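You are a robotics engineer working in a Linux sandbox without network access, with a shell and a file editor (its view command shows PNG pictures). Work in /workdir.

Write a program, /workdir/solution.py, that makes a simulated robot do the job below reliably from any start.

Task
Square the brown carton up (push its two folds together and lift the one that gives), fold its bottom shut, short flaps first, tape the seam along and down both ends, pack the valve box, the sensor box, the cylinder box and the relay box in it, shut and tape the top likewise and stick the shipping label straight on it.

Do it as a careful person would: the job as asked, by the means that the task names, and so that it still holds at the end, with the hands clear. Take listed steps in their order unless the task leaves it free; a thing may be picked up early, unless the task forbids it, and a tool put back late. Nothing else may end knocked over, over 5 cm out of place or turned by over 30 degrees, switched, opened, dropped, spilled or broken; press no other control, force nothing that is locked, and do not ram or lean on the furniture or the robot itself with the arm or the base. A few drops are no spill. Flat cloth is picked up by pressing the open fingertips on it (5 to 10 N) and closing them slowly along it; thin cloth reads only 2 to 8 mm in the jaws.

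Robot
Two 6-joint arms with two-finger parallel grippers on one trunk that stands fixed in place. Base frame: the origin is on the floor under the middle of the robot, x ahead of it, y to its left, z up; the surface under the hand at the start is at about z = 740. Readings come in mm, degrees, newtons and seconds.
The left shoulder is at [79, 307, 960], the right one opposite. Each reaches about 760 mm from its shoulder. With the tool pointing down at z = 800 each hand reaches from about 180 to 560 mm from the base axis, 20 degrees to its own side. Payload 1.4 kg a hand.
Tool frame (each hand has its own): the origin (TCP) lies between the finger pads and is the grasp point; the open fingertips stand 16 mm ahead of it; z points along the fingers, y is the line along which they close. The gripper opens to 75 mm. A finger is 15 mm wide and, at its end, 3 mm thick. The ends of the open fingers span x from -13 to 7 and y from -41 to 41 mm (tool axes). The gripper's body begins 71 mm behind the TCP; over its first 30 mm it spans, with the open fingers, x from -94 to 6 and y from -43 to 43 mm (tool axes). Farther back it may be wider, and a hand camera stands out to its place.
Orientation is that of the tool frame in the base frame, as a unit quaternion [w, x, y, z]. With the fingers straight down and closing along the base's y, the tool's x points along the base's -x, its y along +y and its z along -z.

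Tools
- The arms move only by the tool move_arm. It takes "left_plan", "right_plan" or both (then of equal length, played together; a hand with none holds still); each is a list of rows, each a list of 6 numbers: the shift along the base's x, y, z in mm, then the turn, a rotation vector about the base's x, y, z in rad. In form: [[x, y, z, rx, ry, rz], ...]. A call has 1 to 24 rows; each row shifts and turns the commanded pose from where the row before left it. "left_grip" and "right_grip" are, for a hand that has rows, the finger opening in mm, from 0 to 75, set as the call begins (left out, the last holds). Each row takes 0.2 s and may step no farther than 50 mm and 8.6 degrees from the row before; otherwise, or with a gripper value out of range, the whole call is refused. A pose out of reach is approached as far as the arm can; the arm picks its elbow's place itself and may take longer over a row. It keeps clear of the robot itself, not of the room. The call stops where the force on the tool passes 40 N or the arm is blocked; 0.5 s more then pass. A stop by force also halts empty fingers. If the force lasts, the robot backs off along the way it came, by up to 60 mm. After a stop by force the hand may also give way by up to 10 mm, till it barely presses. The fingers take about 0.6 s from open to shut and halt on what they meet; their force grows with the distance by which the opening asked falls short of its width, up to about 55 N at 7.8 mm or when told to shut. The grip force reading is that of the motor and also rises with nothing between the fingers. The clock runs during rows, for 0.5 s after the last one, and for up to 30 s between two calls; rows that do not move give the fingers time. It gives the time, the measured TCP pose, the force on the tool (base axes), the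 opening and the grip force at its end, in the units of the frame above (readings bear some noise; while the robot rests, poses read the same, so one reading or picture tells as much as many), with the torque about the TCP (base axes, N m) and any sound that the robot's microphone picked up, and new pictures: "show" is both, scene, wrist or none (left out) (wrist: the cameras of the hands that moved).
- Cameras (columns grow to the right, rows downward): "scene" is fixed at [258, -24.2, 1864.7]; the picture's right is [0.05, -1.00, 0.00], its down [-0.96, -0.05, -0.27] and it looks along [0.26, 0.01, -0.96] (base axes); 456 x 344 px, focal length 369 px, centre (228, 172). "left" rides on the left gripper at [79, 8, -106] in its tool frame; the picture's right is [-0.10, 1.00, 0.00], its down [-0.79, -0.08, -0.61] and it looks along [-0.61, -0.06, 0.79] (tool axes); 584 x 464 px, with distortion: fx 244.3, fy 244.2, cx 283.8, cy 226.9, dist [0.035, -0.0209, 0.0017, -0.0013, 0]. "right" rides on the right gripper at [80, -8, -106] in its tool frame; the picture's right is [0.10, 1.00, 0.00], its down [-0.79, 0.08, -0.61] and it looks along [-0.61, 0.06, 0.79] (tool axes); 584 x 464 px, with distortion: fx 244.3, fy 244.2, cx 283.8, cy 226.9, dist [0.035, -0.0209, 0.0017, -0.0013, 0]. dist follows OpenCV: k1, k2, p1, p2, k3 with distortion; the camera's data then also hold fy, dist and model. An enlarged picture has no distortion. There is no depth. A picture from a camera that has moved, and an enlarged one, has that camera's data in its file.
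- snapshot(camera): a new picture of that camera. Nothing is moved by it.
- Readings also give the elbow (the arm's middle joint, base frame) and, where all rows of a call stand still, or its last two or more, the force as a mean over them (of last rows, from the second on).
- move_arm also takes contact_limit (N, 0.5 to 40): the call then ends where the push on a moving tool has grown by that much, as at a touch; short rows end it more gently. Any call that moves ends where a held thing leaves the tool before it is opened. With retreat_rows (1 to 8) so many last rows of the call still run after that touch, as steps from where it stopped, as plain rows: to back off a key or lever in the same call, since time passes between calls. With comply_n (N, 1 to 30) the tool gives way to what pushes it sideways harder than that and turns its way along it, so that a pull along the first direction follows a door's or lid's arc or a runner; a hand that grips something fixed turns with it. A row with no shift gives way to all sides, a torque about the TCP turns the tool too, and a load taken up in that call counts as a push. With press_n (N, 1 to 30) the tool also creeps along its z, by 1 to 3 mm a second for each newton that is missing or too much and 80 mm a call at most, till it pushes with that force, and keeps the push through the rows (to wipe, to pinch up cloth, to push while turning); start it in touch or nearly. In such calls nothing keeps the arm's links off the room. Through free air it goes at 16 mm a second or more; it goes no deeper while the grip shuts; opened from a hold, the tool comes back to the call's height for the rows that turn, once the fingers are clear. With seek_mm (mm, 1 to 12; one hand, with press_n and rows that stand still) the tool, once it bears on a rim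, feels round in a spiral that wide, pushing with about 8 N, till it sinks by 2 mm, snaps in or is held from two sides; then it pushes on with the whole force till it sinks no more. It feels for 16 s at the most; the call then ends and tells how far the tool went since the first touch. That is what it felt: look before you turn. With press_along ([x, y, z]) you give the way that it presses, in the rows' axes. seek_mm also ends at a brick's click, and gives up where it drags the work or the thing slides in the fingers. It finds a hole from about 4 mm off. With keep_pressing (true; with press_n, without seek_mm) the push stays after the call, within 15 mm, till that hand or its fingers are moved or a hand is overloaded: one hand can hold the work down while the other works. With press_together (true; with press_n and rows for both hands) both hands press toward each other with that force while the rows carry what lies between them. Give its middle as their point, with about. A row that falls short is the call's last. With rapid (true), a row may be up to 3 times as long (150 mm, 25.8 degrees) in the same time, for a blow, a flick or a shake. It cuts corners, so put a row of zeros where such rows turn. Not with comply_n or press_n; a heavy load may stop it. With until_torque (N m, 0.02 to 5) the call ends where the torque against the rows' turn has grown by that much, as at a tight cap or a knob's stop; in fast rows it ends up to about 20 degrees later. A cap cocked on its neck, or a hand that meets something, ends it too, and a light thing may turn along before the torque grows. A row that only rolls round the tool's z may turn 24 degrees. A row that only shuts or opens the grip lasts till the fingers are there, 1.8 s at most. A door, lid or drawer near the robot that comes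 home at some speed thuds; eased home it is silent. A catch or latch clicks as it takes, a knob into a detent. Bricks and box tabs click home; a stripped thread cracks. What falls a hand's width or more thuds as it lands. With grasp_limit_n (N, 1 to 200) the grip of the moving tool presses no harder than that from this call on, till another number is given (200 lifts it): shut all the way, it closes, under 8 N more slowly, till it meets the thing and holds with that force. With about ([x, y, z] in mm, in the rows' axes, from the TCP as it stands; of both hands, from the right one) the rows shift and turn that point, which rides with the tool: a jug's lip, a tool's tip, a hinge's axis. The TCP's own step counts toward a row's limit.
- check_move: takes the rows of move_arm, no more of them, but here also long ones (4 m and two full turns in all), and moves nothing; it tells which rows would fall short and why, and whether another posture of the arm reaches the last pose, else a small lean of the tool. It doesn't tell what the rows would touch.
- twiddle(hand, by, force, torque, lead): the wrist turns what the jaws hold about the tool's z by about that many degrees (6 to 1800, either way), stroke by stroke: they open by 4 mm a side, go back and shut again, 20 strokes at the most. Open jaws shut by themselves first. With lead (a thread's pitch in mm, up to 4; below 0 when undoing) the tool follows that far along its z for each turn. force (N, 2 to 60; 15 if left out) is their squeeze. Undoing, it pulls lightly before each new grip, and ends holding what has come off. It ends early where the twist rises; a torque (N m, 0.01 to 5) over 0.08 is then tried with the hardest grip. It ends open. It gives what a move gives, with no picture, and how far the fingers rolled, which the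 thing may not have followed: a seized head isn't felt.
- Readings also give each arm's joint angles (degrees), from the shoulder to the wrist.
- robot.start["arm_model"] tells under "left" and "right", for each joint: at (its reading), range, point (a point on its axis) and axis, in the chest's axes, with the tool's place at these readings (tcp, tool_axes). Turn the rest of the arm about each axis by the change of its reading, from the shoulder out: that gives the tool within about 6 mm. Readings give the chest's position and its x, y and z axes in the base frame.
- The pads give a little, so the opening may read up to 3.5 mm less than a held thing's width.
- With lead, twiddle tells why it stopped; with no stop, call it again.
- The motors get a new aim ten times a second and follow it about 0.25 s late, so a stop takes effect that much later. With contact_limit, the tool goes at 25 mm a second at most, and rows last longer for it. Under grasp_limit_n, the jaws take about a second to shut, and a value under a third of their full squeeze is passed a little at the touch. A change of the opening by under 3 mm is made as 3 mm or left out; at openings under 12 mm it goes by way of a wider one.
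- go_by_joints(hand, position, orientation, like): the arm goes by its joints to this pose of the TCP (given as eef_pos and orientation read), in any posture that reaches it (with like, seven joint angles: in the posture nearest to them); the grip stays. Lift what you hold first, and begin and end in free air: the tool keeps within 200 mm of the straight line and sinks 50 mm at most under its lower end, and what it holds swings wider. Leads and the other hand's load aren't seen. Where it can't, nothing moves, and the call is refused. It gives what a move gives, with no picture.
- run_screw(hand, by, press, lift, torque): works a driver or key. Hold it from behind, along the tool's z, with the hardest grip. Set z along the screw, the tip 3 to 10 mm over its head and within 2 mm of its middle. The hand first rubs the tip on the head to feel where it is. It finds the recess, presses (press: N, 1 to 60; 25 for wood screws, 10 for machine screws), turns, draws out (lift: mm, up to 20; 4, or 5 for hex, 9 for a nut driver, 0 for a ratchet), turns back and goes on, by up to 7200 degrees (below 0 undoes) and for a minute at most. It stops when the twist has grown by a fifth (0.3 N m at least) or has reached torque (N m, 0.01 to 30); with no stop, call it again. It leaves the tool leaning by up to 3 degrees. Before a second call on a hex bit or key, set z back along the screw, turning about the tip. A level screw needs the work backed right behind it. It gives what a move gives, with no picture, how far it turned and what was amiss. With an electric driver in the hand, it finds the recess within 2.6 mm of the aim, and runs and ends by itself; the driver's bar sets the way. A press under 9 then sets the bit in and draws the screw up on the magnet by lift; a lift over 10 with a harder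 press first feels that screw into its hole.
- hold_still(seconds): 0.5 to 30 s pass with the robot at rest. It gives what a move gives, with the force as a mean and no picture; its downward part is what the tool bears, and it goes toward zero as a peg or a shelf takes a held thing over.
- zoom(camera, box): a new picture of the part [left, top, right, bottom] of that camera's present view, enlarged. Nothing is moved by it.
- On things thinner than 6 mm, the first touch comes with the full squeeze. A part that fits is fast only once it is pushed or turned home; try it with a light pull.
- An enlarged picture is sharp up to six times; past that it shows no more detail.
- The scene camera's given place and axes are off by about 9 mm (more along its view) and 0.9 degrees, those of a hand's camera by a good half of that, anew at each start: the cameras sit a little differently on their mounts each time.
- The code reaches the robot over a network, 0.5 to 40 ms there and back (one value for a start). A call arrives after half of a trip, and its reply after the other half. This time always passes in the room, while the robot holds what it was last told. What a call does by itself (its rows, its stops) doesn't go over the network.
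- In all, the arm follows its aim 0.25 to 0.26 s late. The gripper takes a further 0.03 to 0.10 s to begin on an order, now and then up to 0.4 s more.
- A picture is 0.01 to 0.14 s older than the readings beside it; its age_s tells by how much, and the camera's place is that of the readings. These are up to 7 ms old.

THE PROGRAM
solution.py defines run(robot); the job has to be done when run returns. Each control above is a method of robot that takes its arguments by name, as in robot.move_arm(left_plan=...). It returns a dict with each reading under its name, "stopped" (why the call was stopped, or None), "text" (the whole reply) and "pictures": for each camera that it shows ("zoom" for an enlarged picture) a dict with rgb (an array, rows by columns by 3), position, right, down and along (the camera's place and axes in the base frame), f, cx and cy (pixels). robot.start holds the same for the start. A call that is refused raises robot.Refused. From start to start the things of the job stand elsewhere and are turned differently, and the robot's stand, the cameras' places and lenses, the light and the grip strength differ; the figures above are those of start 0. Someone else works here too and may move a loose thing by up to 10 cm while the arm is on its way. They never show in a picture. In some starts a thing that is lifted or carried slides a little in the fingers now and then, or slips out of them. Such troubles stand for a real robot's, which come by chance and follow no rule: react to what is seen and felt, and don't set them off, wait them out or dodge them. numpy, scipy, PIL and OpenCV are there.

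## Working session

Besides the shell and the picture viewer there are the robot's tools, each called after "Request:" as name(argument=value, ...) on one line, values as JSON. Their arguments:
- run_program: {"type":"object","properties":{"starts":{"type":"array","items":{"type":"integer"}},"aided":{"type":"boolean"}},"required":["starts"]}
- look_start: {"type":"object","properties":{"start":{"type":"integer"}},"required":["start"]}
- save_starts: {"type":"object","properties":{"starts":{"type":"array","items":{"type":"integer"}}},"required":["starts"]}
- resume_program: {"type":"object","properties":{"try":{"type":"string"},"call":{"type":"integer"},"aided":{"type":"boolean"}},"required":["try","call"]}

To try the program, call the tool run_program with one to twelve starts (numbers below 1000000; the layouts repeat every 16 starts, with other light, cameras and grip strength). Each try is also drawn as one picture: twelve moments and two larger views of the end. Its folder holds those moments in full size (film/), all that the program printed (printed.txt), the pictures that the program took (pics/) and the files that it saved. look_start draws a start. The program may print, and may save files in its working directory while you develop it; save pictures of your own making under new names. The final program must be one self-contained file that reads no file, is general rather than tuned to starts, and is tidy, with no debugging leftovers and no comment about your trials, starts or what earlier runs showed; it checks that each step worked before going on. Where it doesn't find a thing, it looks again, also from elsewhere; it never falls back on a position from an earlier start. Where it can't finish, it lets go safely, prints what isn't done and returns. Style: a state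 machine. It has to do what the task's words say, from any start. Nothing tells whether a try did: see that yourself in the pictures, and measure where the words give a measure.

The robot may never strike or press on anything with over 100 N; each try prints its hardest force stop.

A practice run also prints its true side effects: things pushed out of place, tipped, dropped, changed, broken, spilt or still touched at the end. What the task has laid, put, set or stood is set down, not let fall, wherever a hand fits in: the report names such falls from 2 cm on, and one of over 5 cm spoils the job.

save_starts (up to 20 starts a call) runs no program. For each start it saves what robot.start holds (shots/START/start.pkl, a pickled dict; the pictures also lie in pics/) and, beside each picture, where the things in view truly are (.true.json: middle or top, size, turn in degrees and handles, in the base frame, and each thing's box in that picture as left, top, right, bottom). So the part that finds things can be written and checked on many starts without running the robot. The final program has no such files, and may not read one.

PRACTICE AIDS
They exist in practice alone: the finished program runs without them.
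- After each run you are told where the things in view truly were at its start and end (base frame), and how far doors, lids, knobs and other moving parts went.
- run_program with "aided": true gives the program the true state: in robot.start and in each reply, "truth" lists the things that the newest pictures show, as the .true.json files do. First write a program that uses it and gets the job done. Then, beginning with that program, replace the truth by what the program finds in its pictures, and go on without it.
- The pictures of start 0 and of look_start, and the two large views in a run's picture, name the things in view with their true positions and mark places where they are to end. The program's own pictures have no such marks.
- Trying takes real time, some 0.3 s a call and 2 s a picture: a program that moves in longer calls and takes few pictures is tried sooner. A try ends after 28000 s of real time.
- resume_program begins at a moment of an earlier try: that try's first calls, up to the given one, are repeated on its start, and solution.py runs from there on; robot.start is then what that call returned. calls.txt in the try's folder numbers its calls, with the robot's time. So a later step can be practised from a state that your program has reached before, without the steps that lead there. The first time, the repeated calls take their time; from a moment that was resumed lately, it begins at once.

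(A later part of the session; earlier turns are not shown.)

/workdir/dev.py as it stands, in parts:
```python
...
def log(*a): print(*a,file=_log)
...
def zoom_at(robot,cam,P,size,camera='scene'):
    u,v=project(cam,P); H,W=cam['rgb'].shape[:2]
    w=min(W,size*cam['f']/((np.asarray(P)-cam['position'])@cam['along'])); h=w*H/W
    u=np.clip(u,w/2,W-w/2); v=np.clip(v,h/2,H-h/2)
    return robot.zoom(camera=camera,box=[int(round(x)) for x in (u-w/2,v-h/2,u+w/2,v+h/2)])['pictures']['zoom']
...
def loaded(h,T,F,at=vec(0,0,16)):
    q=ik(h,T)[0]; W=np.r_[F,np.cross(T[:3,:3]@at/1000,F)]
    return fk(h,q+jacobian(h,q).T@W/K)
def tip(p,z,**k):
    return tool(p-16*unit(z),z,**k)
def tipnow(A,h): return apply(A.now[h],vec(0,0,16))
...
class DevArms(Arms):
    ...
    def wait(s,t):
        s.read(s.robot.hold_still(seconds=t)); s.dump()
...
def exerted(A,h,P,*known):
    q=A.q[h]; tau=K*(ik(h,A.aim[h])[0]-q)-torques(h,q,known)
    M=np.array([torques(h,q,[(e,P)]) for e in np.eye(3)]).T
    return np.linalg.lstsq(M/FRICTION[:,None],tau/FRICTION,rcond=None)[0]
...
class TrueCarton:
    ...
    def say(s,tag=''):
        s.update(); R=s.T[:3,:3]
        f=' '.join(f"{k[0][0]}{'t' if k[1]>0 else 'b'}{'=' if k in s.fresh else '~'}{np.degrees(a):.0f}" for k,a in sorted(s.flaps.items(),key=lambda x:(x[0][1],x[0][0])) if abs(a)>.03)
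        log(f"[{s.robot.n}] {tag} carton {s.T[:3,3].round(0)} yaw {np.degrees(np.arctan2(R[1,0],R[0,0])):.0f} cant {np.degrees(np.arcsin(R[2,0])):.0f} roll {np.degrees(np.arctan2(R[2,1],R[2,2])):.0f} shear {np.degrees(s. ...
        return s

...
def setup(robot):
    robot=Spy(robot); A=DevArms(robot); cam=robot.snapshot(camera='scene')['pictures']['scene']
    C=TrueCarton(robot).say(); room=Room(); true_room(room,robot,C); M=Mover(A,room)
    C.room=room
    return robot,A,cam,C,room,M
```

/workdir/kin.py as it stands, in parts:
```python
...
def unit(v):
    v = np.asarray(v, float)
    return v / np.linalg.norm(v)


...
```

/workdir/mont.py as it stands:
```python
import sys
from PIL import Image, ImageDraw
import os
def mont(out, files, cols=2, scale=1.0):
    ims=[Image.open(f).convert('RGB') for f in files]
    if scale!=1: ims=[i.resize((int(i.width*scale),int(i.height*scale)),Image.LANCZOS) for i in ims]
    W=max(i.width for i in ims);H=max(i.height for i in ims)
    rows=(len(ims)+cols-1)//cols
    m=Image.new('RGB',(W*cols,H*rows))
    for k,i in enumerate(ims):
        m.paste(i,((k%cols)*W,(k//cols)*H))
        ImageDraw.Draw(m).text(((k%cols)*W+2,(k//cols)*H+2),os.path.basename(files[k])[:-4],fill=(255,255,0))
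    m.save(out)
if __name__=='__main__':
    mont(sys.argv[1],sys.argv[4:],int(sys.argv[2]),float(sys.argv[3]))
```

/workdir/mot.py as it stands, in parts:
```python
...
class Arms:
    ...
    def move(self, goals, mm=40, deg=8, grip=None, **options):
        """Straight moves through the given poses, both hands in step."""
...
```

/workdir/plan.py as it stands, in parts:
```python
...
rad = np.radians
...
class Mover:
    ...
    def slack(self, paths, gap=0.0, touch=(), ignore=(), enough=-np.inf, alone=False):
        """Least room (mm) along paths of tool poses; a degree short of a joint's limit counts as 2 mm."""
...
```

```bash
cd /workdir; cat plan.py dev.py; cat show.sh
```

```text
from shape import *

TABLE = 740.0
rad = np.radians
OTHER = {"left": "right", "right": "left"}


class Trouble(Exception):
    """A step did not work."""


class Room:
    """The things that the arms keep clear of, as boxes."""

    def __init__(self):
        self.blocks, self.held = {}, {}
        self.put("table", pose((700, 0, TABLE - 100)), vec(500, 1500, 100))
        self.put("chest", pose((0, 0, 680)), vec(155, 450, 200))

    def put(self, name, T, half):
        self.blocks[name] = (T, half)
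        self.packed = None

    def drop(self, name):
        self.blocks = {k: v for k, v in self.blocks.items() if not k.startswith(name)}
        self.packed = None

    def put_carton(self, T, shear, flaps):
        for (wall, end), (mid, a, b, n) in carton_plates(shear, flaps).items():
            half = vec(np.linalg.norm(a), np.linalg.norm(b), BOARD / 2)
            self.put(f"carton {wall} {end}", T @ tool(mid, n, x=a), half)

    def balls(self, hand, q, gap):
        balls = spheres(hand, q, gap)
        if hand in self.held:
            load = self.held[hand]
            balls = np.vstack([balls, np.column_stack([apply(fk(hand, q), load[:, :3]), load[:, 3]])])
        return balls

    def gap(self, balls, touch=(), ignore=()):
        """Least distance of the balls from the room; the fingers may touch what is named in touch."""
        if self.packed is None:
            self.packed = [np.array(v) for v in zip(*self.blocks.values())]
        T, half = self.packed
        d = np.abs((balls[None, :, :3] - T[:, None, :3, 3]) @ T[:, :3, :3]) - half[:, None]
        gaps = np.linalg.norm(np.maximum(d, 0), axis=2) + np.minimum(d.max(2), 0) - balls[:, 3]
        for k, name in enumerate(self.blocks):
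            if name.startswith(ignore):
                gaps[k] = np.inf
            elif name.startswith(touch):
                gaps[k, :TIPS] = np.inf
        self.nearest = (list(self.blocks)[gaps.min(1).argmin()], gaps.min(0).argmin())
        return gaps.min()


class Mover:
    """Chooses and drives paths that are in reach and clear of the room and of the other arm."""

    def __init__(self, arms, room):
        self.arms, self.room, self.dice = arms, room, np.random.default_rng(0)

    def standing(self, hand):
        return self.room.balls(hand, self.arms.q[hand], self.arms.gap[hand])

    def slack(self, paths, gap=0.0, touch=(), ignore=(), enough=-np.inf, alone=False):
        """Least room (mm) along paths of tool poses; a degree short of a joint's limit counts as 2 mm."""
        least = np.inf
        joints = {}
        for hand, path in paths.items():
            joints[hand] = []
            for T in path:
                q, margin = ik(hand, T)
                joints[hand].append(q)
                least = min(least, 2 * np.degrees(margin) - (30 if margin < 0 else 0))
                if least < enough:
                    return least
        rest = [] if alone else [self.standing(h) for h in SIDE if h not in paths]
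        for k in range(max(len(p) for p in paths.values())):
            both = [self.room.balls(h, qs[min(k, len(qs) - 1)], gap[h] if isinstance(gap, dict) else gap) for h, qs in joints.items()]
            least = min(least, *(self.room.gap(b, touch, ignore) for b in both))
            if len(both + rest) == 2:
                least = min(least, ball_gap(*both, *rest) - 10)
            if least < enough:
                break
        return least

    def best(self, options, make, plenty=20.0, need=0.0, **checks):
        """The (cost, ...) option whose paths, from make, have the most room less its cost."""
        top, chosen, room = -np.inf, None, -np.inf
        for cost, *option in sorted(options, key=lambda o: o[0]):
            if plenty - cost <= top:
                break
            slack = self.slack(make(*option), enough=max(top + cost, need), **checks)
            if slack >= need and min(slack, plenty) - cost > top:
                top, chosen, room = min(slack, plenty) - cost, option, slack
        if chosen is None:
            raise Trouble("no clear way for the arm")
        self.note = (chosen, round(room))
        return chosen

    def route(self, hand, T, gap, ignore=()):
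        """Joint waypoints from where the hand is to the pose T."""
        other = self.standing(OTHER[hand])
        qa, qb = ik(hand, self.arms.aim[hand])[0], ik(hand, T)[0]

        def room_at(q):
            balls = self.room.balls(hand, q, gap)
            return min(self.room.gap(balls, ignore=ignore), ball_gap(balls, other) - 10), balls[:, :3]

        ends = [room_at(qa), room_at(qb)]

        def clear(p, q):
            n = int(np.abs((q - p) * SWEEP).sum() / 25) + 2
            for t in self.dice.permutation(np.linspace(0, 1, n + 1)):
                room, centres = room_at(p + t * (q - p))
                near = (min(r, 25) - 3 + 0.15 * np.linalg.norm(centres[0] - c[0]) for r, c in ends)
                if room < min(25, *near):
                    return False
            return True

        def length(way):
            return np.linalg.norm(np.diff([qa, *way, qb], axis=0) * SWEEP, axis=1).sum()

        def around(q, spread):
            A = fk(hand, q)
            p = A[:3, 3] + self.dice.normal(0, spread / 2, 3) + self.dice.uniform(0, spread) * UP - self.dice.uniform(0, spread) * A[:3, 2]
            found = ik(hand, pose(p, A[:3, :3]))[0] + self.dice.normal(0, spread / 500, 6) * vec(0, 0, 0, 1, 1, 1)
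            return np.clip(found, Q_LOW + vec(0.1, 0.1, 0.5, 0.1, 0.15, 0.1), Q_HIGH - 0.15)

        if clear(qa, qb):
            return [qa, qb]
        for spread in (50, 100, 160, 240, 320):
            ways = [[around(qa + t * (qb - qa), spread)] for t in self.dice.uniform(0, 1, 25)]
            ways += [[around(qa, spread), around(qb, spread)] for _ in range(45)]
            for way in sorted(ways, key=length):
                way = [qa, *way, qb]
                if all(clear(p, q) for p, q in zip(way, way[1:])):
                    return way
        raise Trouble(f"no clear route for the {hand} arm")

    def travel(self, hand, T, opening=None, ignore=(), pace=1.0):
        gap = max(self.arms.gap[hand], opening or 0)
        way = self.route(hand, T, gap, ignore)
        path = [T for p, q in zip(way, way[1:]) for T in joint_steps(hand, p, q, pace)]
        if not self.arms.play({hand: path}, None if opening is None else {hand: opening}):
            raise Trouble(f"the {hand} arm was stopped on its way")
import numpy as np, pickle, time, os
from PIL import Image
from mot import *
np.set_printoptions(precision=1,suppress=True,linewidth=200)
_log=open('log.txt','a',buffering=1)
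def log(*a): print(*a,file=_log)
class Spy:
    """wraps robot: counts calls, logs stops and sounds"""
    def __init__(s,robot):
        s.r=robot; s.start=robot.start; s.Refused=robot.Refused; s.n=0; s.truth={}
        s.take(robot.start)
    def take(s,r):
        if r.get('truth'): s.last=r
        for t in r.get('truth',[]) or []: s.truth[t['name']]=t
    def __getattr__(s,name):
        f=getattr(s.r,name)
        def g(**k):
            r=f(**k); s.n+=1; s.take(r)
            std=('taken','time','left_','right_','chest','left joints allow','right joints allow','stops so far')
            ex=[l for l in r['text'].split('\n') if not l.startswith(std) and 'times; it has' not in l and l.strip()]
            if ex: log(f'   [{s.n}] {name}:',' | '.join(ex))
            return r
        return g
def project(pic,P):
    d=np.asarray(P,float)-pic['position']
    z=d@pic['along']
    return np.stack([pic['cx']+pic['f']*(d@pic['right'])/z, pic['cy']+pic['f']*(d@pic['down'])/z],-1)
def zoom_at(robot,cam,P,size,camera='scene'):
    u,v=project(cam,P); H,W=cam['rgb'].shape[:2]
    w=min(W,size*cam['f']/((np.asarray(P)-cam['position'])@cam['along'])); h=w*H/W
    u=np.clip(u,w/2,W-w/2); v=np.clip(v,h/2,H-h/2)
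    return robot.zoom(camera=camera,box=[int(round(x)) for x in (u-w/2,v-h/2,u+w/2,v+h/2)])['pictures']['zoom']
def state(A,tag=''):
    log(f'[{A.robot.n}] {tag} t={A.reply["time"]}',*[f"{h[0].upper()} p{A.now[h][:3,3]} e{A.now[h][:3,3]-A.aim[h][:3,3]} F{A.force[h]} g{A.gap[h]}" for h in SIDE])
def carton_state(robot):
    T=robot.truth; c=T.get('brown carton',{})
    s=f"   carton {c.get('centre')} yaw {c.get('yaw')} tilt {c.get('tilt')} |"
    for n,t in sorted(T.items()):
        if 'now' in t and abs(t['now'])>1.5 and 'back wall' not in n: s+=' '+''.join(w[0] for w in n.split()[2:])+f"={t['now']:.0f}"
    log(s)
def joints(A,h):
    J=jacobian(h,A.q[h]); tau=J.T@np.r_[A.force[h],A.torque[h]]
    log('      ',h,'dq',np.degrees(A.q[h]-ik(h,A.aim[h])[0]).round(2).tolist(),'tau',tau.round(2).tolist())
K=vec(80,80,80,10,10,10)
def loaded(h,T,F,at=vec(0,0,16)):
    q=ik(h,T)[0]; W=np.r_[F,np.cross(T[:3,:3]@at/1000,F)]
    return fk(h,q+jacobian(h,q).T@W/K)
def tip(p,z,**k):
    return tool(p-16*unit(z),z,**k)
def tipnow(A,h): return apply(A.now[h],vec(0,0,16))
import glob
class DevArms(Arms):
    """remembers the commanded poses per call so that a resumed run knows them"""
    def __init__(s,robot):
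        s.hist={}
        Arms.__init__(s,robot)
        key=s.key(robot.start)
        if robot.start.get('time',0)>0:
            best=None
            for f in sorted(glob.glob('/workdir/runs/*/aims.pkl'),key=os.path.getmtime)[::-1][:40]:
                for k,a in load_all(f):
                    d=np.abs(np.array(k)-key).sum()
                    if best is None or d<best[0]: best=(d,a,f)
                if best and best[0]<0.01: break
            if best and best[0]<8: log('resumed',best[0],best[2]); s.aim=best[1]
        s.out=open('aims.pkl','wb')
    def key(s,r): return np.r_[r['time']*10,r['left_eef_pos'],r['right_eef_pos']]
    def play(s,paths,*a,**k):
        for h,p in paths.items():
            for T in p:
                q,m=ik(h,T)
                if m<-0.02 and m<ik(h,s.aim[h])[1]-.02: raise ValueError(f'{h} cannot reach {T[:3,3]} z {T[:3,2]} q {np.degrees(q)}')
        ok=Arms.play(s,paths,*a,**k); s.dump(); return ok
    def dump(s):
        pickle.dump((s.key(s.reply),dict(s.aim)),s.out); s.out.flush()
    def wait(s,t):
        s.read(s.robot.hold_still(seconds=t)); s.dump()
def load_all(f):
    out=[]
    with open(f,'rb') as h:
        while True:
            try: out.append(pickle.load(h))
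            except Exception: return out
FRICTION=vec(.6,.9,.9,.12,.1,.1)
def torques(h,q,loads):
    """joint torques with which the tool exerts forces F at base points P"""
    p=fk(h,q)[:3,3]; W=np.zeros(6)
    for F,P in loads: W+=np.r_[F,np.cross((P-p)/1000,F)]
    return jacobian(h,q).T@W
def pushing(h,T,*loads):
    q=ik(h,T)[0]
    return fk(h,q+torques(h,q,loads)/K)
def exerted(A,h,P,*known):
    q=A.q[h]; tau=K*(ik(h,A.aim[h])[0]-q)-torques(h,q,known)
    M=np.array([torques(h,q,[(e,P)]) for e in np.eye(3)]).T
    return np.linalg.lstsq(M/FRICTION[:,None],tau/FRICTION,rcond=None)[0]
ROLLER=vec(141,-50,0)
def gun_pose(p,d,th):
    x=-(np.cos(th)*d+np.sin(th)*UP)
    return tool(p,np.cross(UP,d),x=x)@pose(-ROLLER)
def hold(a,x=-62): return tool(vec(x,-17,-4),vec(np.sin(a),0,-np.cos(a)),x=vec(1,0,0))
from plan import *
from scipy.optimize import least_squares
class TrueCarton:
    def __init__(s,robot): s.robot=robot; s.T=None; s.shear=np.radians(2); s.flaps={}; s.fresh=set()
    def key(s,n):
        w=n.split()[2:]
        return ('front',0) if not w else (w[0],{'wall':0,'top':1,'bottom':-1}[w[1]])
    def update(s,reply=None):
        reply=reply or s.robot.last
        ts=[t for t in reply['truth'] if t['name'].startswith('brown carton')]
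        pts=[]; s.fresh=set(); ang=None; shear=None
        for t in ts:
            if 'inside' in t['name']: pts.append((None,vec(*t['top']))); continue
            k=s.key(t['name']); pts.append((k,vec(*t['centre']))); s.fresh.add(k)
            if k[1]: s.flaps[k]=np.radians(t['now'])
            elif k[0]!='front': shear=np.radians(180-t['now'] if k[0]=='back' else t['now'])
        def fit(sh):
            P=carton_plates(sh,s.flaps)
            M=np.array([P[k][0] if k else P['front',0][0]+vec(0,76.7,-45) for k,_ in pts]); W=np.array([p for _,p in pts])
            R=Rotation.align_vectors(W-W.mean(0),M-M.mean(0))[0].as_matrix(); T=pose(W.mean(0)-R@M.mean(0),R)
            return np.sqrt(((apply(T,M)-W)**2).sum(1).mean()),sh,T
        if len(pts)<3: log('   few truth',len(pts)); return s
        s.err,s.shear,s.T=fit(shear) if shear is not None else min((fit(a) for a in np.radians(np.arange(2,179))),key=lambda r:r[0]+.01*abs(r[1]-s.shear))
        if hasattr(s,'room'): true_room(s.room,s.robot,s)
        return s
    def plate(s,*k):
        m,a,b,n=carton_plates(s.shear,s.flaps)[k]; R=s.T[:3,:3]
        return apply(s.T,m),R@a,R@b,R@n
    def say(s,tag=''):
        s.update(); R=s.T[:3,:3]
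        f=' '.join(f"{k[0][0]}{'t' if k[1]>0 else 'b'}{'=' if k in s.fresh else '~'}{np.degrees(a):.0f}" for k,a in sorted(s.flaps.items(),key=lambda x:(x[0][1],x[0][0])) if abs(a)>.03)
        log(f"[{s.robot.n}] {tag} carton {s.T[:3,3].round(0)} yaw {np.degrees(np.arctan2(R[1,0],R[0,0])):.0f} cant {np.degrees(np.arcsin(R[2,0])):.0f} roll {np.degrees(np.arctan2(R[2,1],R[2,2])):.0f} shear {np.degrees(s.shear):.0f} {f}"+(f' err {s.err:.1f}' if s.err>2 else ''))
        return s

def true_room(room,robot,C=None):
    for n,t in robot.truth.items():
        if n.endswith(' box') or n=='label feeder':
            room.put(n,pose(t['centre'],rz(rad(t['yaw']))),vec(*t['size'])/2)
    if C: room.put_carton(C.T,C.shear,C.flaps)
def setup(robot):
    robot=Spy(robot); A=DevArms(robot); cam=robot.snapshot(camera='scene')['pictures']['scene']
    C=TrueCarton(robot).say(); room=Room(); true_room(room,robot,C); M=Mover(A,room)
    C.room=room
    return robot,A,cam,C,room,M
#!/bin/bash
# show.sh [cols] [scale] [pattern] : log + montage of last run
d=$(ls -d runs/* | sort -t/ -k2 -n | tail -1); echo $d; cat $d/log.txt; rm -f v/a.png
python3 mont.py v/a.png ${1:-4} ${2:-1} $(ls $d/pics/*${3:-zoom}.png | grep -v /000_ | tail -${4:-16})
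```

```bash
cd /workdir; cat runs/030_start5/solution.py; echo ------; cat runs/020_start5/solution.py; echo -----; cat runs/027_start5/solution.py; echo -----; cat runs/010_start5/solution.py
```

```text
import sys; sys.path.insert(0,'/workdir')
from dev import *
def run(robot):
    robot,A,cam,C,room,M=setup(robot)
    def shot(): zoom_at(robot,cam,vec(410,-80,900),480)
    m,a,b,n=C.plate('back',-1); e=-unit(b); l=C.T[:3,0]
    def grip(skew,dn):
        R=rot(l,rad(dn)); z=np.cos(rad(skew))*e-np.sin(rad(skew))*l
        T=tool(m+b+16*e+10*l,R@z,x=R@(l+e))
        return {'left':[shifted(T,-50*R@e),T]}
    M.travel('right',tool(vec(380,-420,1000),vec(.5,0,-1),x=vec(-1,0,0)))
    o=M.best([(dn+abs(sk-45)*.2,sk,dn) for sk in (35,45,55,62) for dn in (0,5,10,15)],grip,gap=40,touch=('carton back -1',)); log(M.note)
    pre,T=grip(*o)['left']
    M.travel('left',pre,40); A.settle({'left':pre},1)
    A.move({'left':shifted(A.aim['left'],T[:3,3]-pre[:3,3])},mm=15); C.say('in'); state(A)
    A.grip('left',0); C.say('pinched'); assert A.gap['left']>1.5
    C0=C.T; rel=inv(C.T)@grip(o[0],0)['left'][1]
    goal=vec(410,-80); yaw0=np.arctan2(C0[1,0],C0[0,0])
    def at(t,up):
        r=np.pi/2*(1+t)
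        p=vec(*(C0[:2,3]+t*(goal-C0[:2,3])),740+up+76*np.sin(r)-127*np.cos(r))
        return pose(p,rz(yaw0+t*(rad(120)-yaw0))@rx(r))@rel
    A.move({'left':[at(t,12) for t in np.linspace(0.2,1,9)]},mm=20,deg=5); C.say('up'); state(A)
    A.move({'left':at(1,-5)},mm=8); C.say('down'); state(A)
    A.grip('left',30); C.say('open')
    A.move({'left':shifted(A.aim['left']@pose(vec(0,0,-40)),vec(0,0,40))},mm=15); C.say('free'); shot()
    # short flaps
    c=C.T[:3,3].copy(); d=unit(C.T[:3,0]*vec(1,1,0)); n=np.cross(UP,d); top=c[2]+47
    def L(s,h,t=45): return tip(vec(*c[:2],top+h)+s*d,-np.sin(rad(t))*d-np.cos(rad(t))*UP,x=d)
    def R(s,h,t=45): return tip(vec(*c[:2],top+h)-s*d,np.sin(rad(t))*d-np.cos(rad(t))*UP-.5*n,x=n)
    M.travel('left',L(145,55),0); M.travel('right',R(145,55),0); A.settle({'left':L(145,55),'right':R(145,55)},1); C.say('ready')
    for f in (0,15,30,45,60,75,90,105,120):
        f=rad(f)
        s,h=112-55*np.sin(f)+5*np.cos(f),55*np.cos(f)+5*np.sin(f)
        g={'left':[L(s,h,50-f*4)],'right':[R(s,h,45-f*8)]}
        A.move(g,mm=8); C.say(f'{np.degrees(f):.0f} slack {M.slack(g,ignore=("carton left","carton right")):.0f}')
    shot(); state(A)
    A.move({'left':[L(70,60),L(150,110)],'right':[R(70,60),R(150,110)]},mm=12); A.wait(2); C.say('released'); shot()
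------
import sys; sys.path.insert(0,'/workdir')
from dev import *
def run(robot):
    robot=Spy(robot); A=DevArms(robot); cam=robot.snapshot(camera='scene')['pictures']['scene']
    G=pose(vec(469,-496,769),rz(np.radians(10)))
    H=hold(np.radians(15)); T=G@H
    T=pose(T[:3,3]-vec(0,0,4),rz(np.radians(14))@T[:3,:3])
    if ik('right',T)[1]<0: T=pose(T[:3,3],rz(np.radians(-28))@T[:3,:3])
    log(np.degrees(ik('right',T)[0]),T)
    A.swing({'right':shifted(T,vec(0,0,90)),'left':tool(vec(300,400,1000),-UP,x=vec(-1,0,0))},grip={'right':70})
    A.move({'right':T},mm=20); state(A)
    A.grip('right',0); state(A); log(robot.truth['red tape gun'])
    A.move({'right':shifted(T,vec(0,0,200))},mm=25); state(A); log(robot.truth['red tape gun'],A.now['right']@inv(H))
    d=rz(np.radians(115))[:,0]; P0=vec(490,-320,752+13)
    def cmd(p,th,F=vec(0,0,0)):
        Gp=gun_pose(p,d,np.radians(th))
        return pushing('right',Gp@H,(3.6*UP,apply(Gp,vec(15,0,0))),(F,p))
    def rep(tag):
        Gn=A.now['right']@inv(H); p=apply(Gn,ROLLER); F=exerted(A,'right',p,(3.6*UP,apply(Gn,vec(15,0,0))))
        B=np.array([d,np.cross(UP,d),UP])
        log(f'[{robot.n}]',tag,'roller',B@(p-P0),'F',B@F,'read',-B@A.force['right'],'th',np.degrees(np.arcsin(-Gn[2,0])).round(1),'cant',np.degrees(np.arcsin(Gn[2,2])).round(1),robot.truth['brown carton']['centre'],'gunerr',vec(*robot.truth['red tape gun']['centre'])-Gn[:3,3],robot.truth['red tape gun']['tilt'])
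    A.swing({'right':cmd(P0+vec(0,0,120),50)}); rep('above')
    A.move({'right':cmd(P0+vec(0,0,25),50)},mm=20); rep('near')
    A.move({'right':cmd(P0,50,-3*UP)},mm=10); rep('3N')
    for s,f in ((20,3),(40,3),(40,6),(60,6),(80,6),(120,6)):
        A.move({'right':cmd(P0+s*d,50,-f*UP)},mm=10); rep(f'{s} {f}N')
    zoom_at(robot,cam,P0+60*d,300)
    for s,z,th in ((130,20,50),(150,40,50),(170,50,50)):
        A.move({'right':cmd(P0+s*d+z*UP,th)},mm=10); rep(f'{s} {z} {th}')
    zoom_at(robot,cam,P0+90*d,300)
-----
import sys; sys.path.insert(0,'/workdir')
from dev import *
def run(robot):
    robot=Spy(robot); A=DevArms(robot); cam=robot.snapshot(camera='scene')['pictures']['scene']
    C=TrueCarton(robot).say()
    def shot(): zoom_at(robot,cam,vec(420,-80,880),520)
    pl,pr=tipnow(A,'left'),tipnow(A,'right'); log(pl,pr,A.now['right'][:3,2])
    L=lambda p,t: tip(p,vec(.3,-np.sin(np.radians(t)),-np.cos(np.radians(t))),y=vec(0,1,0))
    R=lambda p,t: tip(p,vec(.3,np.sin(np.radians(t)),-np.cos(np.radians(t))),y=vec(0,1,0))
    hinge=vec(pr[0],pr[1],743); r=pr[2]-743
    def go(d,tl,dy=0):
        a=np.radians(d)
        A.move({'left':L(pl+vec(0,-dy,0),tl),'right':R(hinge+r*vec(0,-np.cos(a),np.sin(a))+vec(0,6-dy,0),50)},mm=10,deg=4); C.say(f'{d}')
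    go(90,50,20)
    for d in (100,110,120,128): go(d,55,30)
    shot()
    go(105,55,30); go(75,55,30); A.wait(2); C.say('free')
    A.move({'left':shifted(A.aim['left'],vec(0,20,20)),'right':shifted(A.aim['right'],vec(0,-50,60))})
    A.move({'left':shifted(A.aim['left'],vec(-60,40,150))}); C.say(); shot()
-----
import sys; sys.path.insert(0,'/workdir')
from dev import *
def run(robot):
    robot=Spy(robot); A=Arms(robot); cam=robot.start['pictures']['scene']
    def see(tag=''):
        zoom_at(robot,cam,vec(420,-160,800),600); state(A,tag); carton_state(robot)
    L=lambda p: tip(p,vec(0.3,-.5,-1),y=vec(0,1,0))
    R=lambda p: tip(p,vec(0.2,.3,-1),y=vec(0,1,0))
    A.swing({'left':L(vec(420,20,830)),'right':R(vec(420,-385,830))},grip={'left':0,'right':0})
    A.move({'left':L(vec(420,20,760)),'right':R(vec(420,-385,760))})
    A.move({'left':L(vec(420,20,732)),'right':R(vec(420,-385,732))},mm=5); state(A)
    zl=tipnow(A,'left')[2]; zr=tipnow(A,'right')[2]; log(zl,zr)
    pl=vec(420,20,zl-4); pr=vec(420,-385,zr+4)
    A.move({'left':L(pl),'right':R(pr)},mm=5); state(A)
    for k in range(3):
        A.move({'right':shifted(A.aim['right'],vec(0,8,pr[2]-tipnow(A,'right')[2]))},mm=5); log(tipnow(A,'right'))
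    for k in range(3):
        A.move({'right':shifted(A.aim['right'],vec(0,6,0))},mm=5); log(tipnow(A,'right'),A.force['right'])
    pl=tipnow(A,'left'); pr=tipnow(A,'right')

    A.move({'left':loaded('left',L(pl),vec(0,-20,-5)),'right':loaded('right',R(pr+vec(0,0,18)),vec(0,20,0))},mm=12,deg=4); carton_state(robot)
    H=vec(420,pr[1]+153,zr+3)
    def RR(a,r=152):
        a=np.radians(a); return tip(H+r*vec(0,-np.cos(a),np.sin(a)),rx(a*.6)@vec(0.2,.3,-1),y=vec(0,1,1))
    for a,f in ((10,12),(15,8),(25,5),(40,4),(60,3),(80,2),(90,2)):
        d=unit(vec(0,np.cos(np.radians(a*.6)),-np.sin(np.radians(a*.6))))
        A.move({'left':loaded('left',L(pl),vec(0,-f,-4)),'right':loaded('right',RR(a),f*d)},mm=10,deg=3)
        state(A,a); carton_state(robot)
    see()
    for a in (90,100,110,120,135):
        A.move({'right':[RR(b,150) for b in np.linspace(min(90,a),a,4)]},mm=10); state(A,a); carton_state(robot)
        A.move({'right':shifted(RR(a-45,150),vec(0,-15,0))},mm=10); carton_state(robot)
        A.read(robot.hold_still(seconds=3)); carton_state(robot)
    see()
```

View /workdir/start0/pics/000_scene.png

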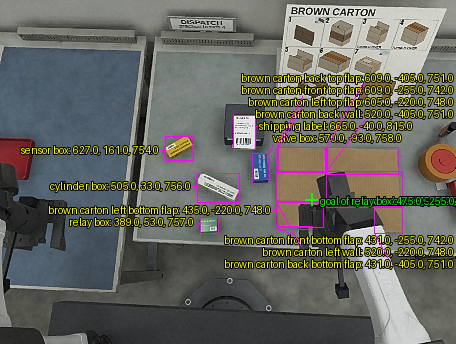

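```bash
cd /workdir; ls runs/030_start5 runs/030_start5/film runs/030_start5/pics; cat runs/030_start5/log.txt; tail -22 runs/030_start5/calls.txt | cut -c1-150; cat mont.py; ls v
```

```text
runs/030_start5:
aims.pkl
calls.txt
film
film.png
log.txt
pics
printed.txt
solution.py

runs/030_start5/film:
00_37s.png
01_39s.png
02_39s.png
03_46s.png
04_55s.png
05_55s.png
06_61s.png
07_61s.png
08_66s.png
09_72s.png
10_72s.png
11_72s.png

runs/030_start5/pics:
040_scene.json
040_scene.png
053_zoom.json
053_zoom.png
069_zoom.json
069_zoom.png
resumed 0.3999999999998991 /workdir/runs/027_start5/aims.pkl
[1]  carton [ 421. -153.  815.] yaw 90 cant 0 roll 90 shear 72 
([45, 15], 1)
[6] in carton [ 421. -153.  815.] yaw 90 cant 0 roll 90 shear 72 
[6]  t=49.4 L p[ 305.8 -162.7  882.8] e[-2.1  2.2  0.2] F[-2.6  2.6  2.8] g40.0 R p[ 379.5 -418.7  997.8] e[-0.5  1.3 -2.2] F[ 3.6 -2.6  0.6] g0.0
[7] pinched carton [ 421. -155.  817.] yaw 90 cant -3 roll 90 shear 63 bb=-12
[8] up carton [413. -87. 871.] yaw 120 cant -1 roll 177 shear 70 
[8]  t=55.1 L p[476.8 -56.9 996.1] e[-1.4  0.8  6.1] F[0.3 0.  0.9] g2.6 R p[ 379.4 -418.6  997.8] e[-0.6  1.4 -2.2] F[ 3.3 -2.3  1.7] g0.0
[9] down carton [410. -89. 866.] yaw 120 cant -0 roll -180 shear 70 bb=2
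[9]  t=56.2 L p[478.1 -57.4 986.9] e[-0.1  0.3 13.9] F[ 5.9 -3.4  8.9] g2.6 R p[ 379.3 -418.6  997.8] e[-0.7  1.4 -2.2] F[ 2.5 -2.   0.9] g0.0
[10] open carton [410. -89. 866.] yaw 120 cant -0 roll 180 shear 70 
[11] free carton [410. -89. 866.] yaw 120 cant 0 roll 180 shear 70 
[15] ready carton [410. -89. 866.] yaw 120 cant -0 roll 180 shear 70 
[16] 0 slack 29 carton [410. -89. 866.] yaw 120 cant 0 roll 180 shear 70 
[17] 15 slack 39 carton [412. -92. 866.] yaw 120 cant -0 roll 180 shear 72 lb=6 rb=4
[18] 30 slack 44 carton [414. -92. 866.] yaw 120 cant 0 roll -180 shear 73 fb=-2 lb=16 rb=9
[19] 45 slack 37 carton [417. -92. 866.] yaw 120 cant -0 roll -180 shear 74 bb=-2 fb=-6 lb=27 rb=15
[20] 60 slack 34 carton [419. -92. 866.] yaw 120 cant -0 roll -180 shear 75 bb=-5 fb=-8 lb=36 rb=28
[21] 75 slack 34 carton [424. -96. 866.] yaw 120 cant 0 roll -180 shear 79 bb=-7 fb=-7 lb=44 rb=44
[22] 90 slack 18 carton [428. -98. 866.] yaw 120 cant 0 roll -180 shear 83 bb=-8 fb=-6 lb=53 rb=58 bt=10
[23] 105 slack 7 carton [ 432. -100.  866.] yaw 120 cant -0 roll -180 shear 86 bb=-5 fb=-4 lb=64 rb=70 bt=12
[24] 120 slack -2 carton [429. -99. 866.] yaw 120 cant -0 roll 180 shear 88 lb=87 rb=96 bt=6
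[25]  t=72.0 L p[386.7 -36.1 932.1] e[ 12.4 -10.3  30.1] F[-1.9  4.2  5.5] g0.0 R p[ 458.1 -157.2  925.5] e[20.  -5.3 22.9] F[ 0.6 -1.3  5.5] g0.0
34 47.4 s move_arm
35 48.1 s move_arm
36 49.4 s move_arm
37 50.4 s move_arm
38 55.1 s move_arm
39 56.2 s move_arm
40 57.1 s move_arm
41 58.8 s move_arm
42 58.8 s zoom
43 60.5 s move_arm
44 62.5 s move_arm
45 63.2 s move_arm
46 64.5 s move_arm
47 65.4 s move_arm
48 66.3 s move_arm
49 67.3 s move_arm
50 68.2 s move_arm
51 69.1 s move_arm
52 70.0 s move_arm
53 71.0 s move_arm
54 72.0 s move_arm
55 72.0 s zoom
import sys
from PIL import Image, ImageDraw
import os
def mont(out, files, cols=2, scale=1.0):
    ims=[Image.open(f).convert('RGB') for f in files]
    if scale!=1: ims=[i.resize((int(i.width*scale),int(i.height*scale)),Image.LANCZOS) for i in ims]
    W=max(i.width for i in ims);H=max(i.height for i in ims)
    rows=(len(ims)+cols-1)//cols
    m=Image.new('RGB',(W*cols,H*rows))
    for k,i in enumerate(ims):
        m.paste(i,((k%cols)*W,(k//cols)*H))
        ImageDraw.Draw(m).text(((k%cols)*W+2,(k//cols)*H+2),os.path.basename(files[k])[:-4],fill=(255,255,0))
    m.save(out)
if __name__=='__main__':
    mont(sys.argv[1],sys.argv[4:],int(sys.argv[2]),float(sys.argv[3]))
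a.png
all.png
```

```bash
cd /workdir; python3 mont.py v/a.png 2 1.5 runs/030_start5/pics/053_zoom.png runs/030_start5/pics/069_zoom.png; ls runs/00*/pics | head -60; python3 -c "
import json
for t in json.load(open([f for f in __import__('glob').glob('shots/0/**/*scene.true.json',recursive=True)][0])): print(t)
"
```

```text
runs/002_start0/pics:
000_left.json
000_left.png
000_right.json
000_right.png
000_scene.json
000_scene.png
001_zoom.json
001_zoom.png
002_zoom.json
002_zoom.png
003_zoom.json
003_zoom.png
004_zoom.json
004_zoom.png
005_zoom.json
005_zoom.png
006_zoom.json
006_zoom.png
007_zoom.json
007_zoom.png
008_right.json
008_right.png
008_scene.json
008_scene.png

runs/003_start5/pics:
000_left.json
000_left.png
000_right.json
000_right.png
000_scene.json
000_scene.png

runs/004_start5/pics:
000_left.json
000_left.png
000_right.json
000_right.png
000_scene.json
000_scene.png
001_zoom.json
001_zoom.png

runs/005_start5/pics:
000_left.json
000_left.png
000_right.json
000_right.png
000_scene.json
000_scene.png
001_zoom.json
001_zoom.png
002_right.json
002_right.png
003_zoom.json
003_zoom.png
004_right.json
004_right.png
006_zoom.json
time_s
things
```

View /workdir/v/a.png

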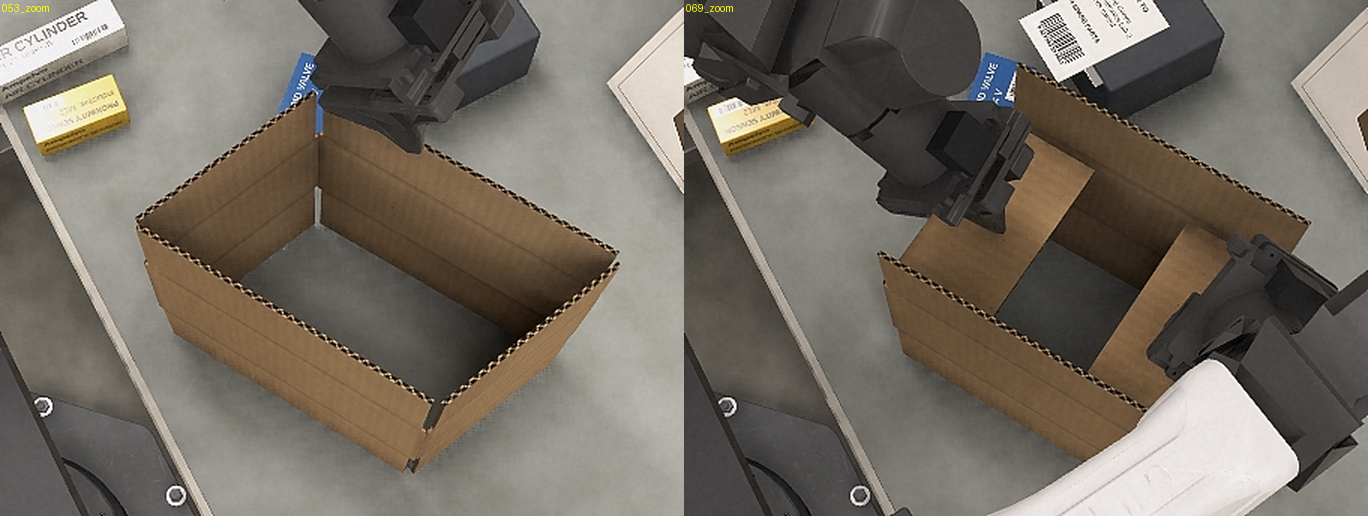

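```bash
cd /workdir; python3 mont.py v/a.png 3 1.2 runs/002_start0/pics/00[1-6]_zoom.png; python3 -c "
import json,glob
for t in json.load(open([f for f in glob.glob('shots/0/**/*scene.true.json',recursive=True)][0]))['things']: print(t)
"
```

```text
{'name': 'brown carton', 'centre': [520.0, -255.0, 742.0], 'size': [220.0, 101.0, 4.0], 'yaw': -90.0, 'tilt': 0, 'foot_top_z': [740.0, 743.0]}
{'name': 'valve box', 'centre': [570.0, -93.0, 758.0], 'size': [85.0, 45.0, 36.0], 'yaw': -175.0, 'tilt': 0, 'foot_top_z': [740.0, 776.0], 'box': [252, 153, 269, 183]}
{'name': 'brown carton inside', 'top': [475.0, -255.0, 818.0], 'size': [208.0, 138.0], 'yaw': -90.0}
{'name': 'sensor box', 'centre': [627.0, 161.0, 754.0], 'size': [80.0, 36.0, 28.0], 'yaw': 123.0, 'tilt': 0, 'foot_top_z': [740.0, 768.0], 'box': [165, 136, 193, 160]}
{'name': 'cylinder box', 'centre': [505.0, 33.0, 756.0], 'size': [125.0, 34.0, 32.0], 'yaw': 67.0, 'tilt': 0, 'foot_top_z': [740.0, 772.0], 'box': [197, 173, 239, 202]}
{'name': 'relay box', 'centre': [389.0, 53.0, 757.0], 'size': [50.0, 40.0, 34.0], 'yaw': -84.0, 'tilt': 0, 'foot_top_z': [740.0, 774.0], 'box': [200, 217, 218, 233]}
{'name': 'shipping label', 'centre': [665.0, -40.0, 815.0], 'size': [64.0, 104.0, 0.0], 'yaw': -90.0, 'tilt': 0, 'foot_top_z': [814.0, 816.0], 'box': [233, 115, 255, 149]}
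{'name': 'brown carton left bottom flap', 'centre': [435.0, -220.0, 748.0], 'handles': [[405.0, -244.0, 749.0]], 'moves': 'turns', 'axis': [0.0, -1.0, 0.03], 'pivot': [473.0, -220.0, 748.0], 'now': 0.0, 'shut_open': [90.0, 0.0], 'box': [277, 201, 323, 227]}
{'name': 'brown carton front bottom flap', 'centre': [431.0, -255.0, 742.0], 'handles': [[401.0, -219.0, 742.0]], 'moves': 'turns', 'axis': [0.0, 1.0, 0.0], 'pivot': [469.0, -255.0, 742.0], 'now': 0.0, 'shut_open': [90.0, 0.0], 'box': [277, 226, 312, 229]}
{'name': 'brown carton left wall', 'centre': [520.0, -220.0, 748.0], 'moves': 'turns', 'axis': [-1.0, 0.0, 0.0], 'pivot': [520.0, -295.0, 749.0], 'now': 2.0, 'shut_open': [90.0, 0.0], 'box': [276, 171, 326, 202]}
{'name': 'brown carton back bottom flap', 'centre': [431.0, -405.0, 751.0], 'handles': [[401.0, -441.0, 751.0]], 'moves': 'turns', 'axis': [0.0, -1.0, 0.0], 'pivot': [469.0, -405.0, 751.0], 'now': 0.0, 'shut_open': [90.0, 0.0], 'box': [374, 206, 402, 233]}
{'name': 'brown carton back wall', 'centre': [520.0, -405.0, 751.0], 'moves': 'turns', 'axis': [-1.0, 0.0, 0.0], 'pivot': [520.0, -515.0, 749.0], 'now': 178.0, 'shut_open': [90.0, 0.0], 'box': [326, 171, 402, 207]}
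{'name': 'brown carton left top flap', 'centre': [605.0, -220.0, 748.0], 'handles': [[635.0, -220.0, 748.0]], 'moves': 'turns', 'axis': [0.0, 1.0, -0.03], 'pivot': [567.0, -220.0, 748.0], 'now': 0.0, 'shut_open': [90.0, 0.0], 'box': [278, 147, 325, 172]}
{'name': 'brown carton front top flap', 'centre': [609.0, -255.0, 742.0], 'handles': [[639.0, -255.0, 742.0]], 'moves': 'turns', 'axis': [0.0, -1.0, 0.0], 'pivot': [571.0, -255.0, 742.0], 'now': 0.0, 'shut_open': [90.0, 0.0], 'box': [277, 147, 327, 172]}
{'name': 'brown carton back top flap', 'centre': [609.0, -405.0, 751.0], 'handles': [[639.0, -405.0, 751.0]], 'moves': 'turns', 'axis': [0.0, 1.0, 0.0], 'pivot': [571.0, -405.0, 751.0], 'now': 0.0, 'shut_open': [90.0, 0.0], 'box': [326, 147, 398, 174]}
```

View /workdir/v/a.png

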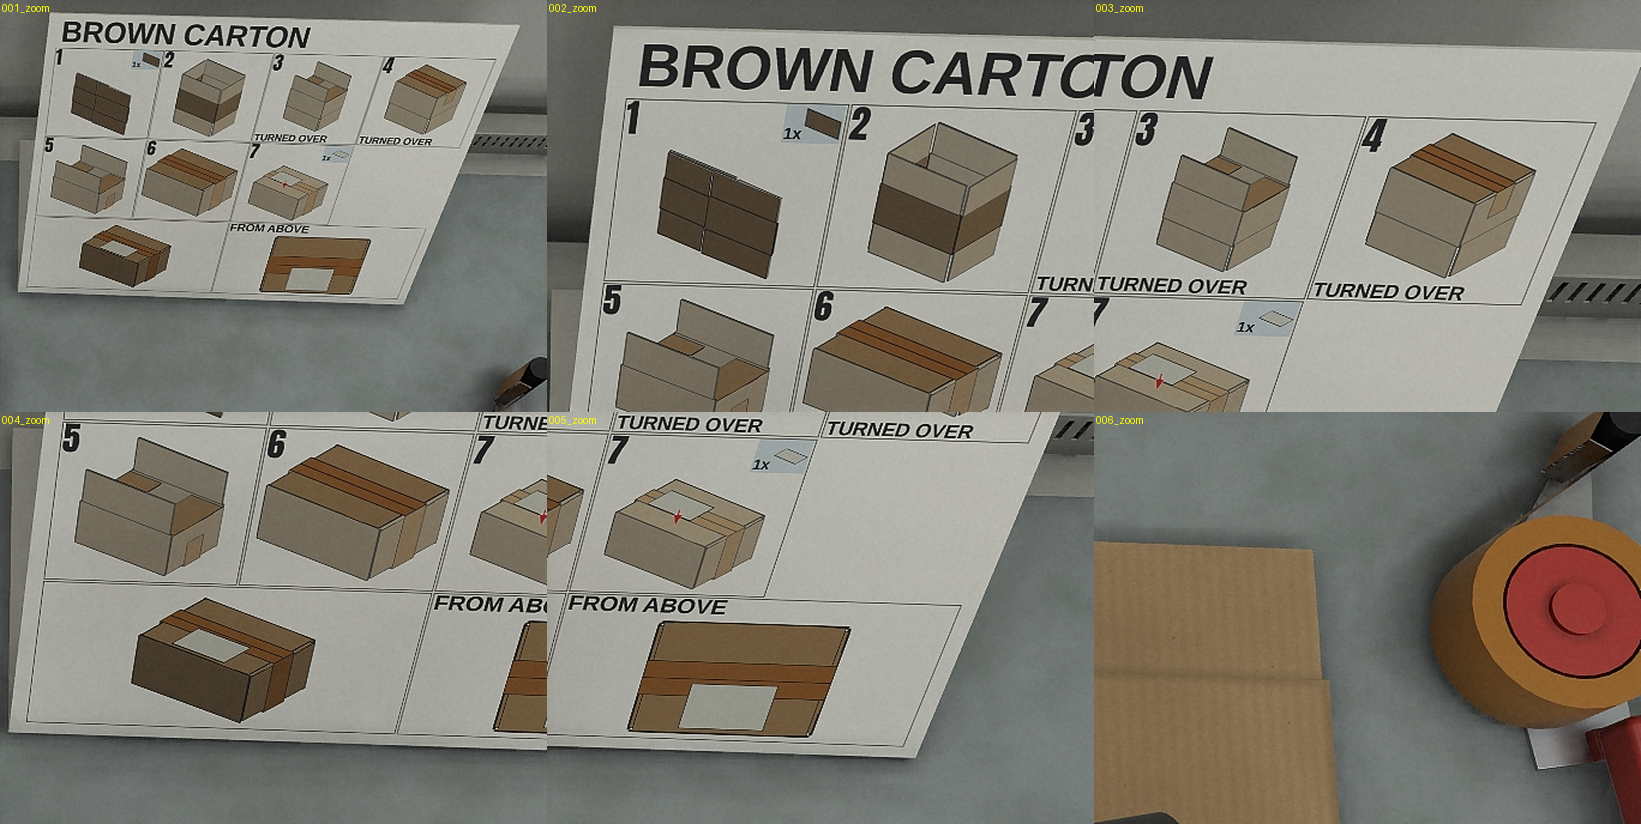

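```bash
cd /workdir; cat > solution.py <<'EOF'
import sys; sys.path.insert(0,'/workdir')
from dev import *
def run(robot):
    robot,A,cam,C,room,M=setup(robot)
    def shot(): zoom_at(robot,cam,vec(420,-90,900),480)
    c=C.T[:3,3].copy(); d=unit(C.T[:3,0]*vec(1,1,0)); n=np.cross(UP,d); top=c[2]+47
    def L(s,h,t=45): return tip(vec(*c[:2],top+h)+s*d,-np.sin(rad(t))*d-np.cos(rad(t))*UP,x=d)
    def R(s,h,t=45): return tip(vec(*c[:2],top+h)-s*d,np.sin(rad(t))*d-np.cos(rad(t))*UP-.5*n,x=n)
    def go(f,F,r=50,t=None):
        f=rad(f); s,h=112-r*np.sin(f)+5*np.cos(f),r*np.cos(f)+5*np.sin(f)
        TL,TR=L(s,h,t or 50-f*8),R(s,h,t or 45-f*8)
        g={'left':[loaded('left',TL,-F*(np.cos(f)*d+np.sin(f)*UP))],'right':[loaded('right',TR,-F*(-np.cos(f)*d+np.sin(f)*UP))]}
        A.move(g,mm=8); C.say(f'{np.degrees(f):.0f} slack {M.slack({"left":[TL],"right":[TR]},ignore=("carton left","carton right")):.0f}')
        log('    F',exerted(A,'left',tipnow(A,'left')),exerted(A,'right',tipnow(A,'right')))
    go(90,4); go(60,0); go(30,0); go(5,0); A.wait(2); C.say('released after 90'); shot()
    go(60,2); go(90,4); go(105,5); go(120,5); go(130,5); shot()
    go(90,0); go(60,0); go(30,0); A.wait(2); C.say('released after 130'); shot()
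    A.wait(10); C.say()
EOF
```

```text
(no output)
```

Request:
resume_program(try="030_start5", call=55, aided=true)

```text
start 5: the program ran to its end; ended at 105 s after 19 calls; force stops 0; side effects: none; picture: runs/031_start5/film.png
truly, at the start (base frame, mm): brown carton middle [420.0, -105.0, 742.0], turned -90.0 degrees; valve box middle [462.0, 112.0, 758.0], turned 30.0 degrees; brown carton inside top [375.0, -105.0, 818.0], turned -90.0 degrees; sensor box middle [295.0, 196.0, 754.0], turned 174.0 degrees; cylinder box middle [303.0, 260.0, 756.0], turned 0.0 degrees; relay box middle [389.0, 335.0, 757.0], turned -121.0 degrees; shipping label middle [565.0, 110.0, 815.0], turned -90.0 degrees; brown carton left bottom flap middle [335.0, -70.0, 748.0], turned to 0.0 degrees (shut 90.0, open 0.0); brown carton front bottom flap middle [331.0, -105.0, 742.0], turned to 0.0 degrees (shut 90.0, open 0.0); brown carton left wall middle [420.0, -70.0, 748.0], turned to 2.0 degrees (shut 90.0, open 0.0); brown carton back bottom flap middle [331.0, -255.0, 751.0], turned to 0.0 degrees (shut 90.0, open 0.0); brown carton left top flap middle [505.0, -70.0, 748.0], turned to 0.0 degrees (shut 90.0, open 0.0); brown carton front top flap middle [509.0, -105.0, 742.0], turned to 0.0 degrees (shut 90.0, open 0.0); brown carton back wall middle [420.0, -255.0, 751.0], turned to 178.0 degrees (shut 90.0, open 0.0); label feeder middle [596.0, 110.0, 777.0], turned -90.0 degrees; brown carton back top flap middle [509.0, -255.0, 751.0], turned to 0.0 degrees (shut 90.0, open 0.0)
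truly, at the end (base frame, mm): brown carton middle [360.0, -133.0, 866.0], turned -60.0 degrees; valve box middle [468.0, 103.0, 758.0], turned 42.0 degrees; brown carton inside top [426.0, -94.0, 911.0], turned -60.0 degrees; sensor box middle [295.0, 196.0, 754.0], turned 174.0 degrees; cylinder box middle [303.0, 260.0, 756.0], turned 0.0 degrees; shipping label middle [565.0, 110.0, 815.0], turned -90.0 degrees; brown carton left bottom flap middle [389.0, -34.0, 915.0], turned to 87.2 degrees (shut 90.0, open 0.0); brown carton right bottom flap middle [467.0, -161.0, 925.0], turned to 72.8 degrees (shut 90.0, open 0.0); brown carton left wall middle [372.0, 0.0, 866.0], turned to 87.4 degrees (shut 90.0, open 0.0); brown carton right wall middle [484.0, -193.0, 866.0], turned to 87.4 degrees (shut 90.0, open 0.0); brown carton front bottom flap middle [359.0, -133.0, 955.0], turned to -1.5 degrees (shut 90.0, open 0.0); brown carton back bottom flap middle [497.0, -60.0, 955.0], turned to -1.5 degrees (shut 90.0, open 0.0); brown carton back wall middle [496.0, -61.0, 866.0], turned to 92.6 degrees (shut 90.0, open 0.0); brown carton left top flap middle [372.0, -1.0, 782.0], turned to 1.0 degrees (shut 90.0, open 0.0); brown carton right top flap middle [484.0, -193.0, 782.0], turned to -0.0 degrees (shut 90.0, open 0.0); brown carton front top flap middle [360.0, -132.0, 778.0], turned to 0.3 degrees (shut 90.0, open 0.0)
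truly, parts that move: brown carton left bottom flap turns from 90 (shut) to 0 (open) degrees: 0 at the start, 0 to 138.8 on the way, 87.2 at the end; brown carton front bottom flap turns from 90 (shut) to 0 (open) degrees: 0 at the start, -8.2 to 0.7 on the way, -1.5 at the end; brown carton left wall turns from 90 (shut) to 0 (open) degrees: 2 at the start, 2 to 87.5 on the way, 87.4 at the end; brown carton back bottom flap turns from 90 (shut) to 0 (open) degrees: 0 at the start, -12 to 2 on the way, -1.5 at the end; brown carton left top flap turns from 90 (shut) to 0 (open) degrees: 0 at the start, 0 to 1.3 on the way, 1 at the end; brown carton front top flap turns from 90 (shut) to 0 (open) degrees: 0 at the start, -0.3 to 1.5 on the way, 0.3 at the end; brown carton back wall turns from 90 (shut) to 0 (open) degrees: 178 at the start, 92.5 to 178 on the way, 92.6 at the end; brown carton back top flap turns from 90 (shut) to 0 (open) degrees: 0 at the start, 0 to 12.1 on the way, 5.8 at the end
```

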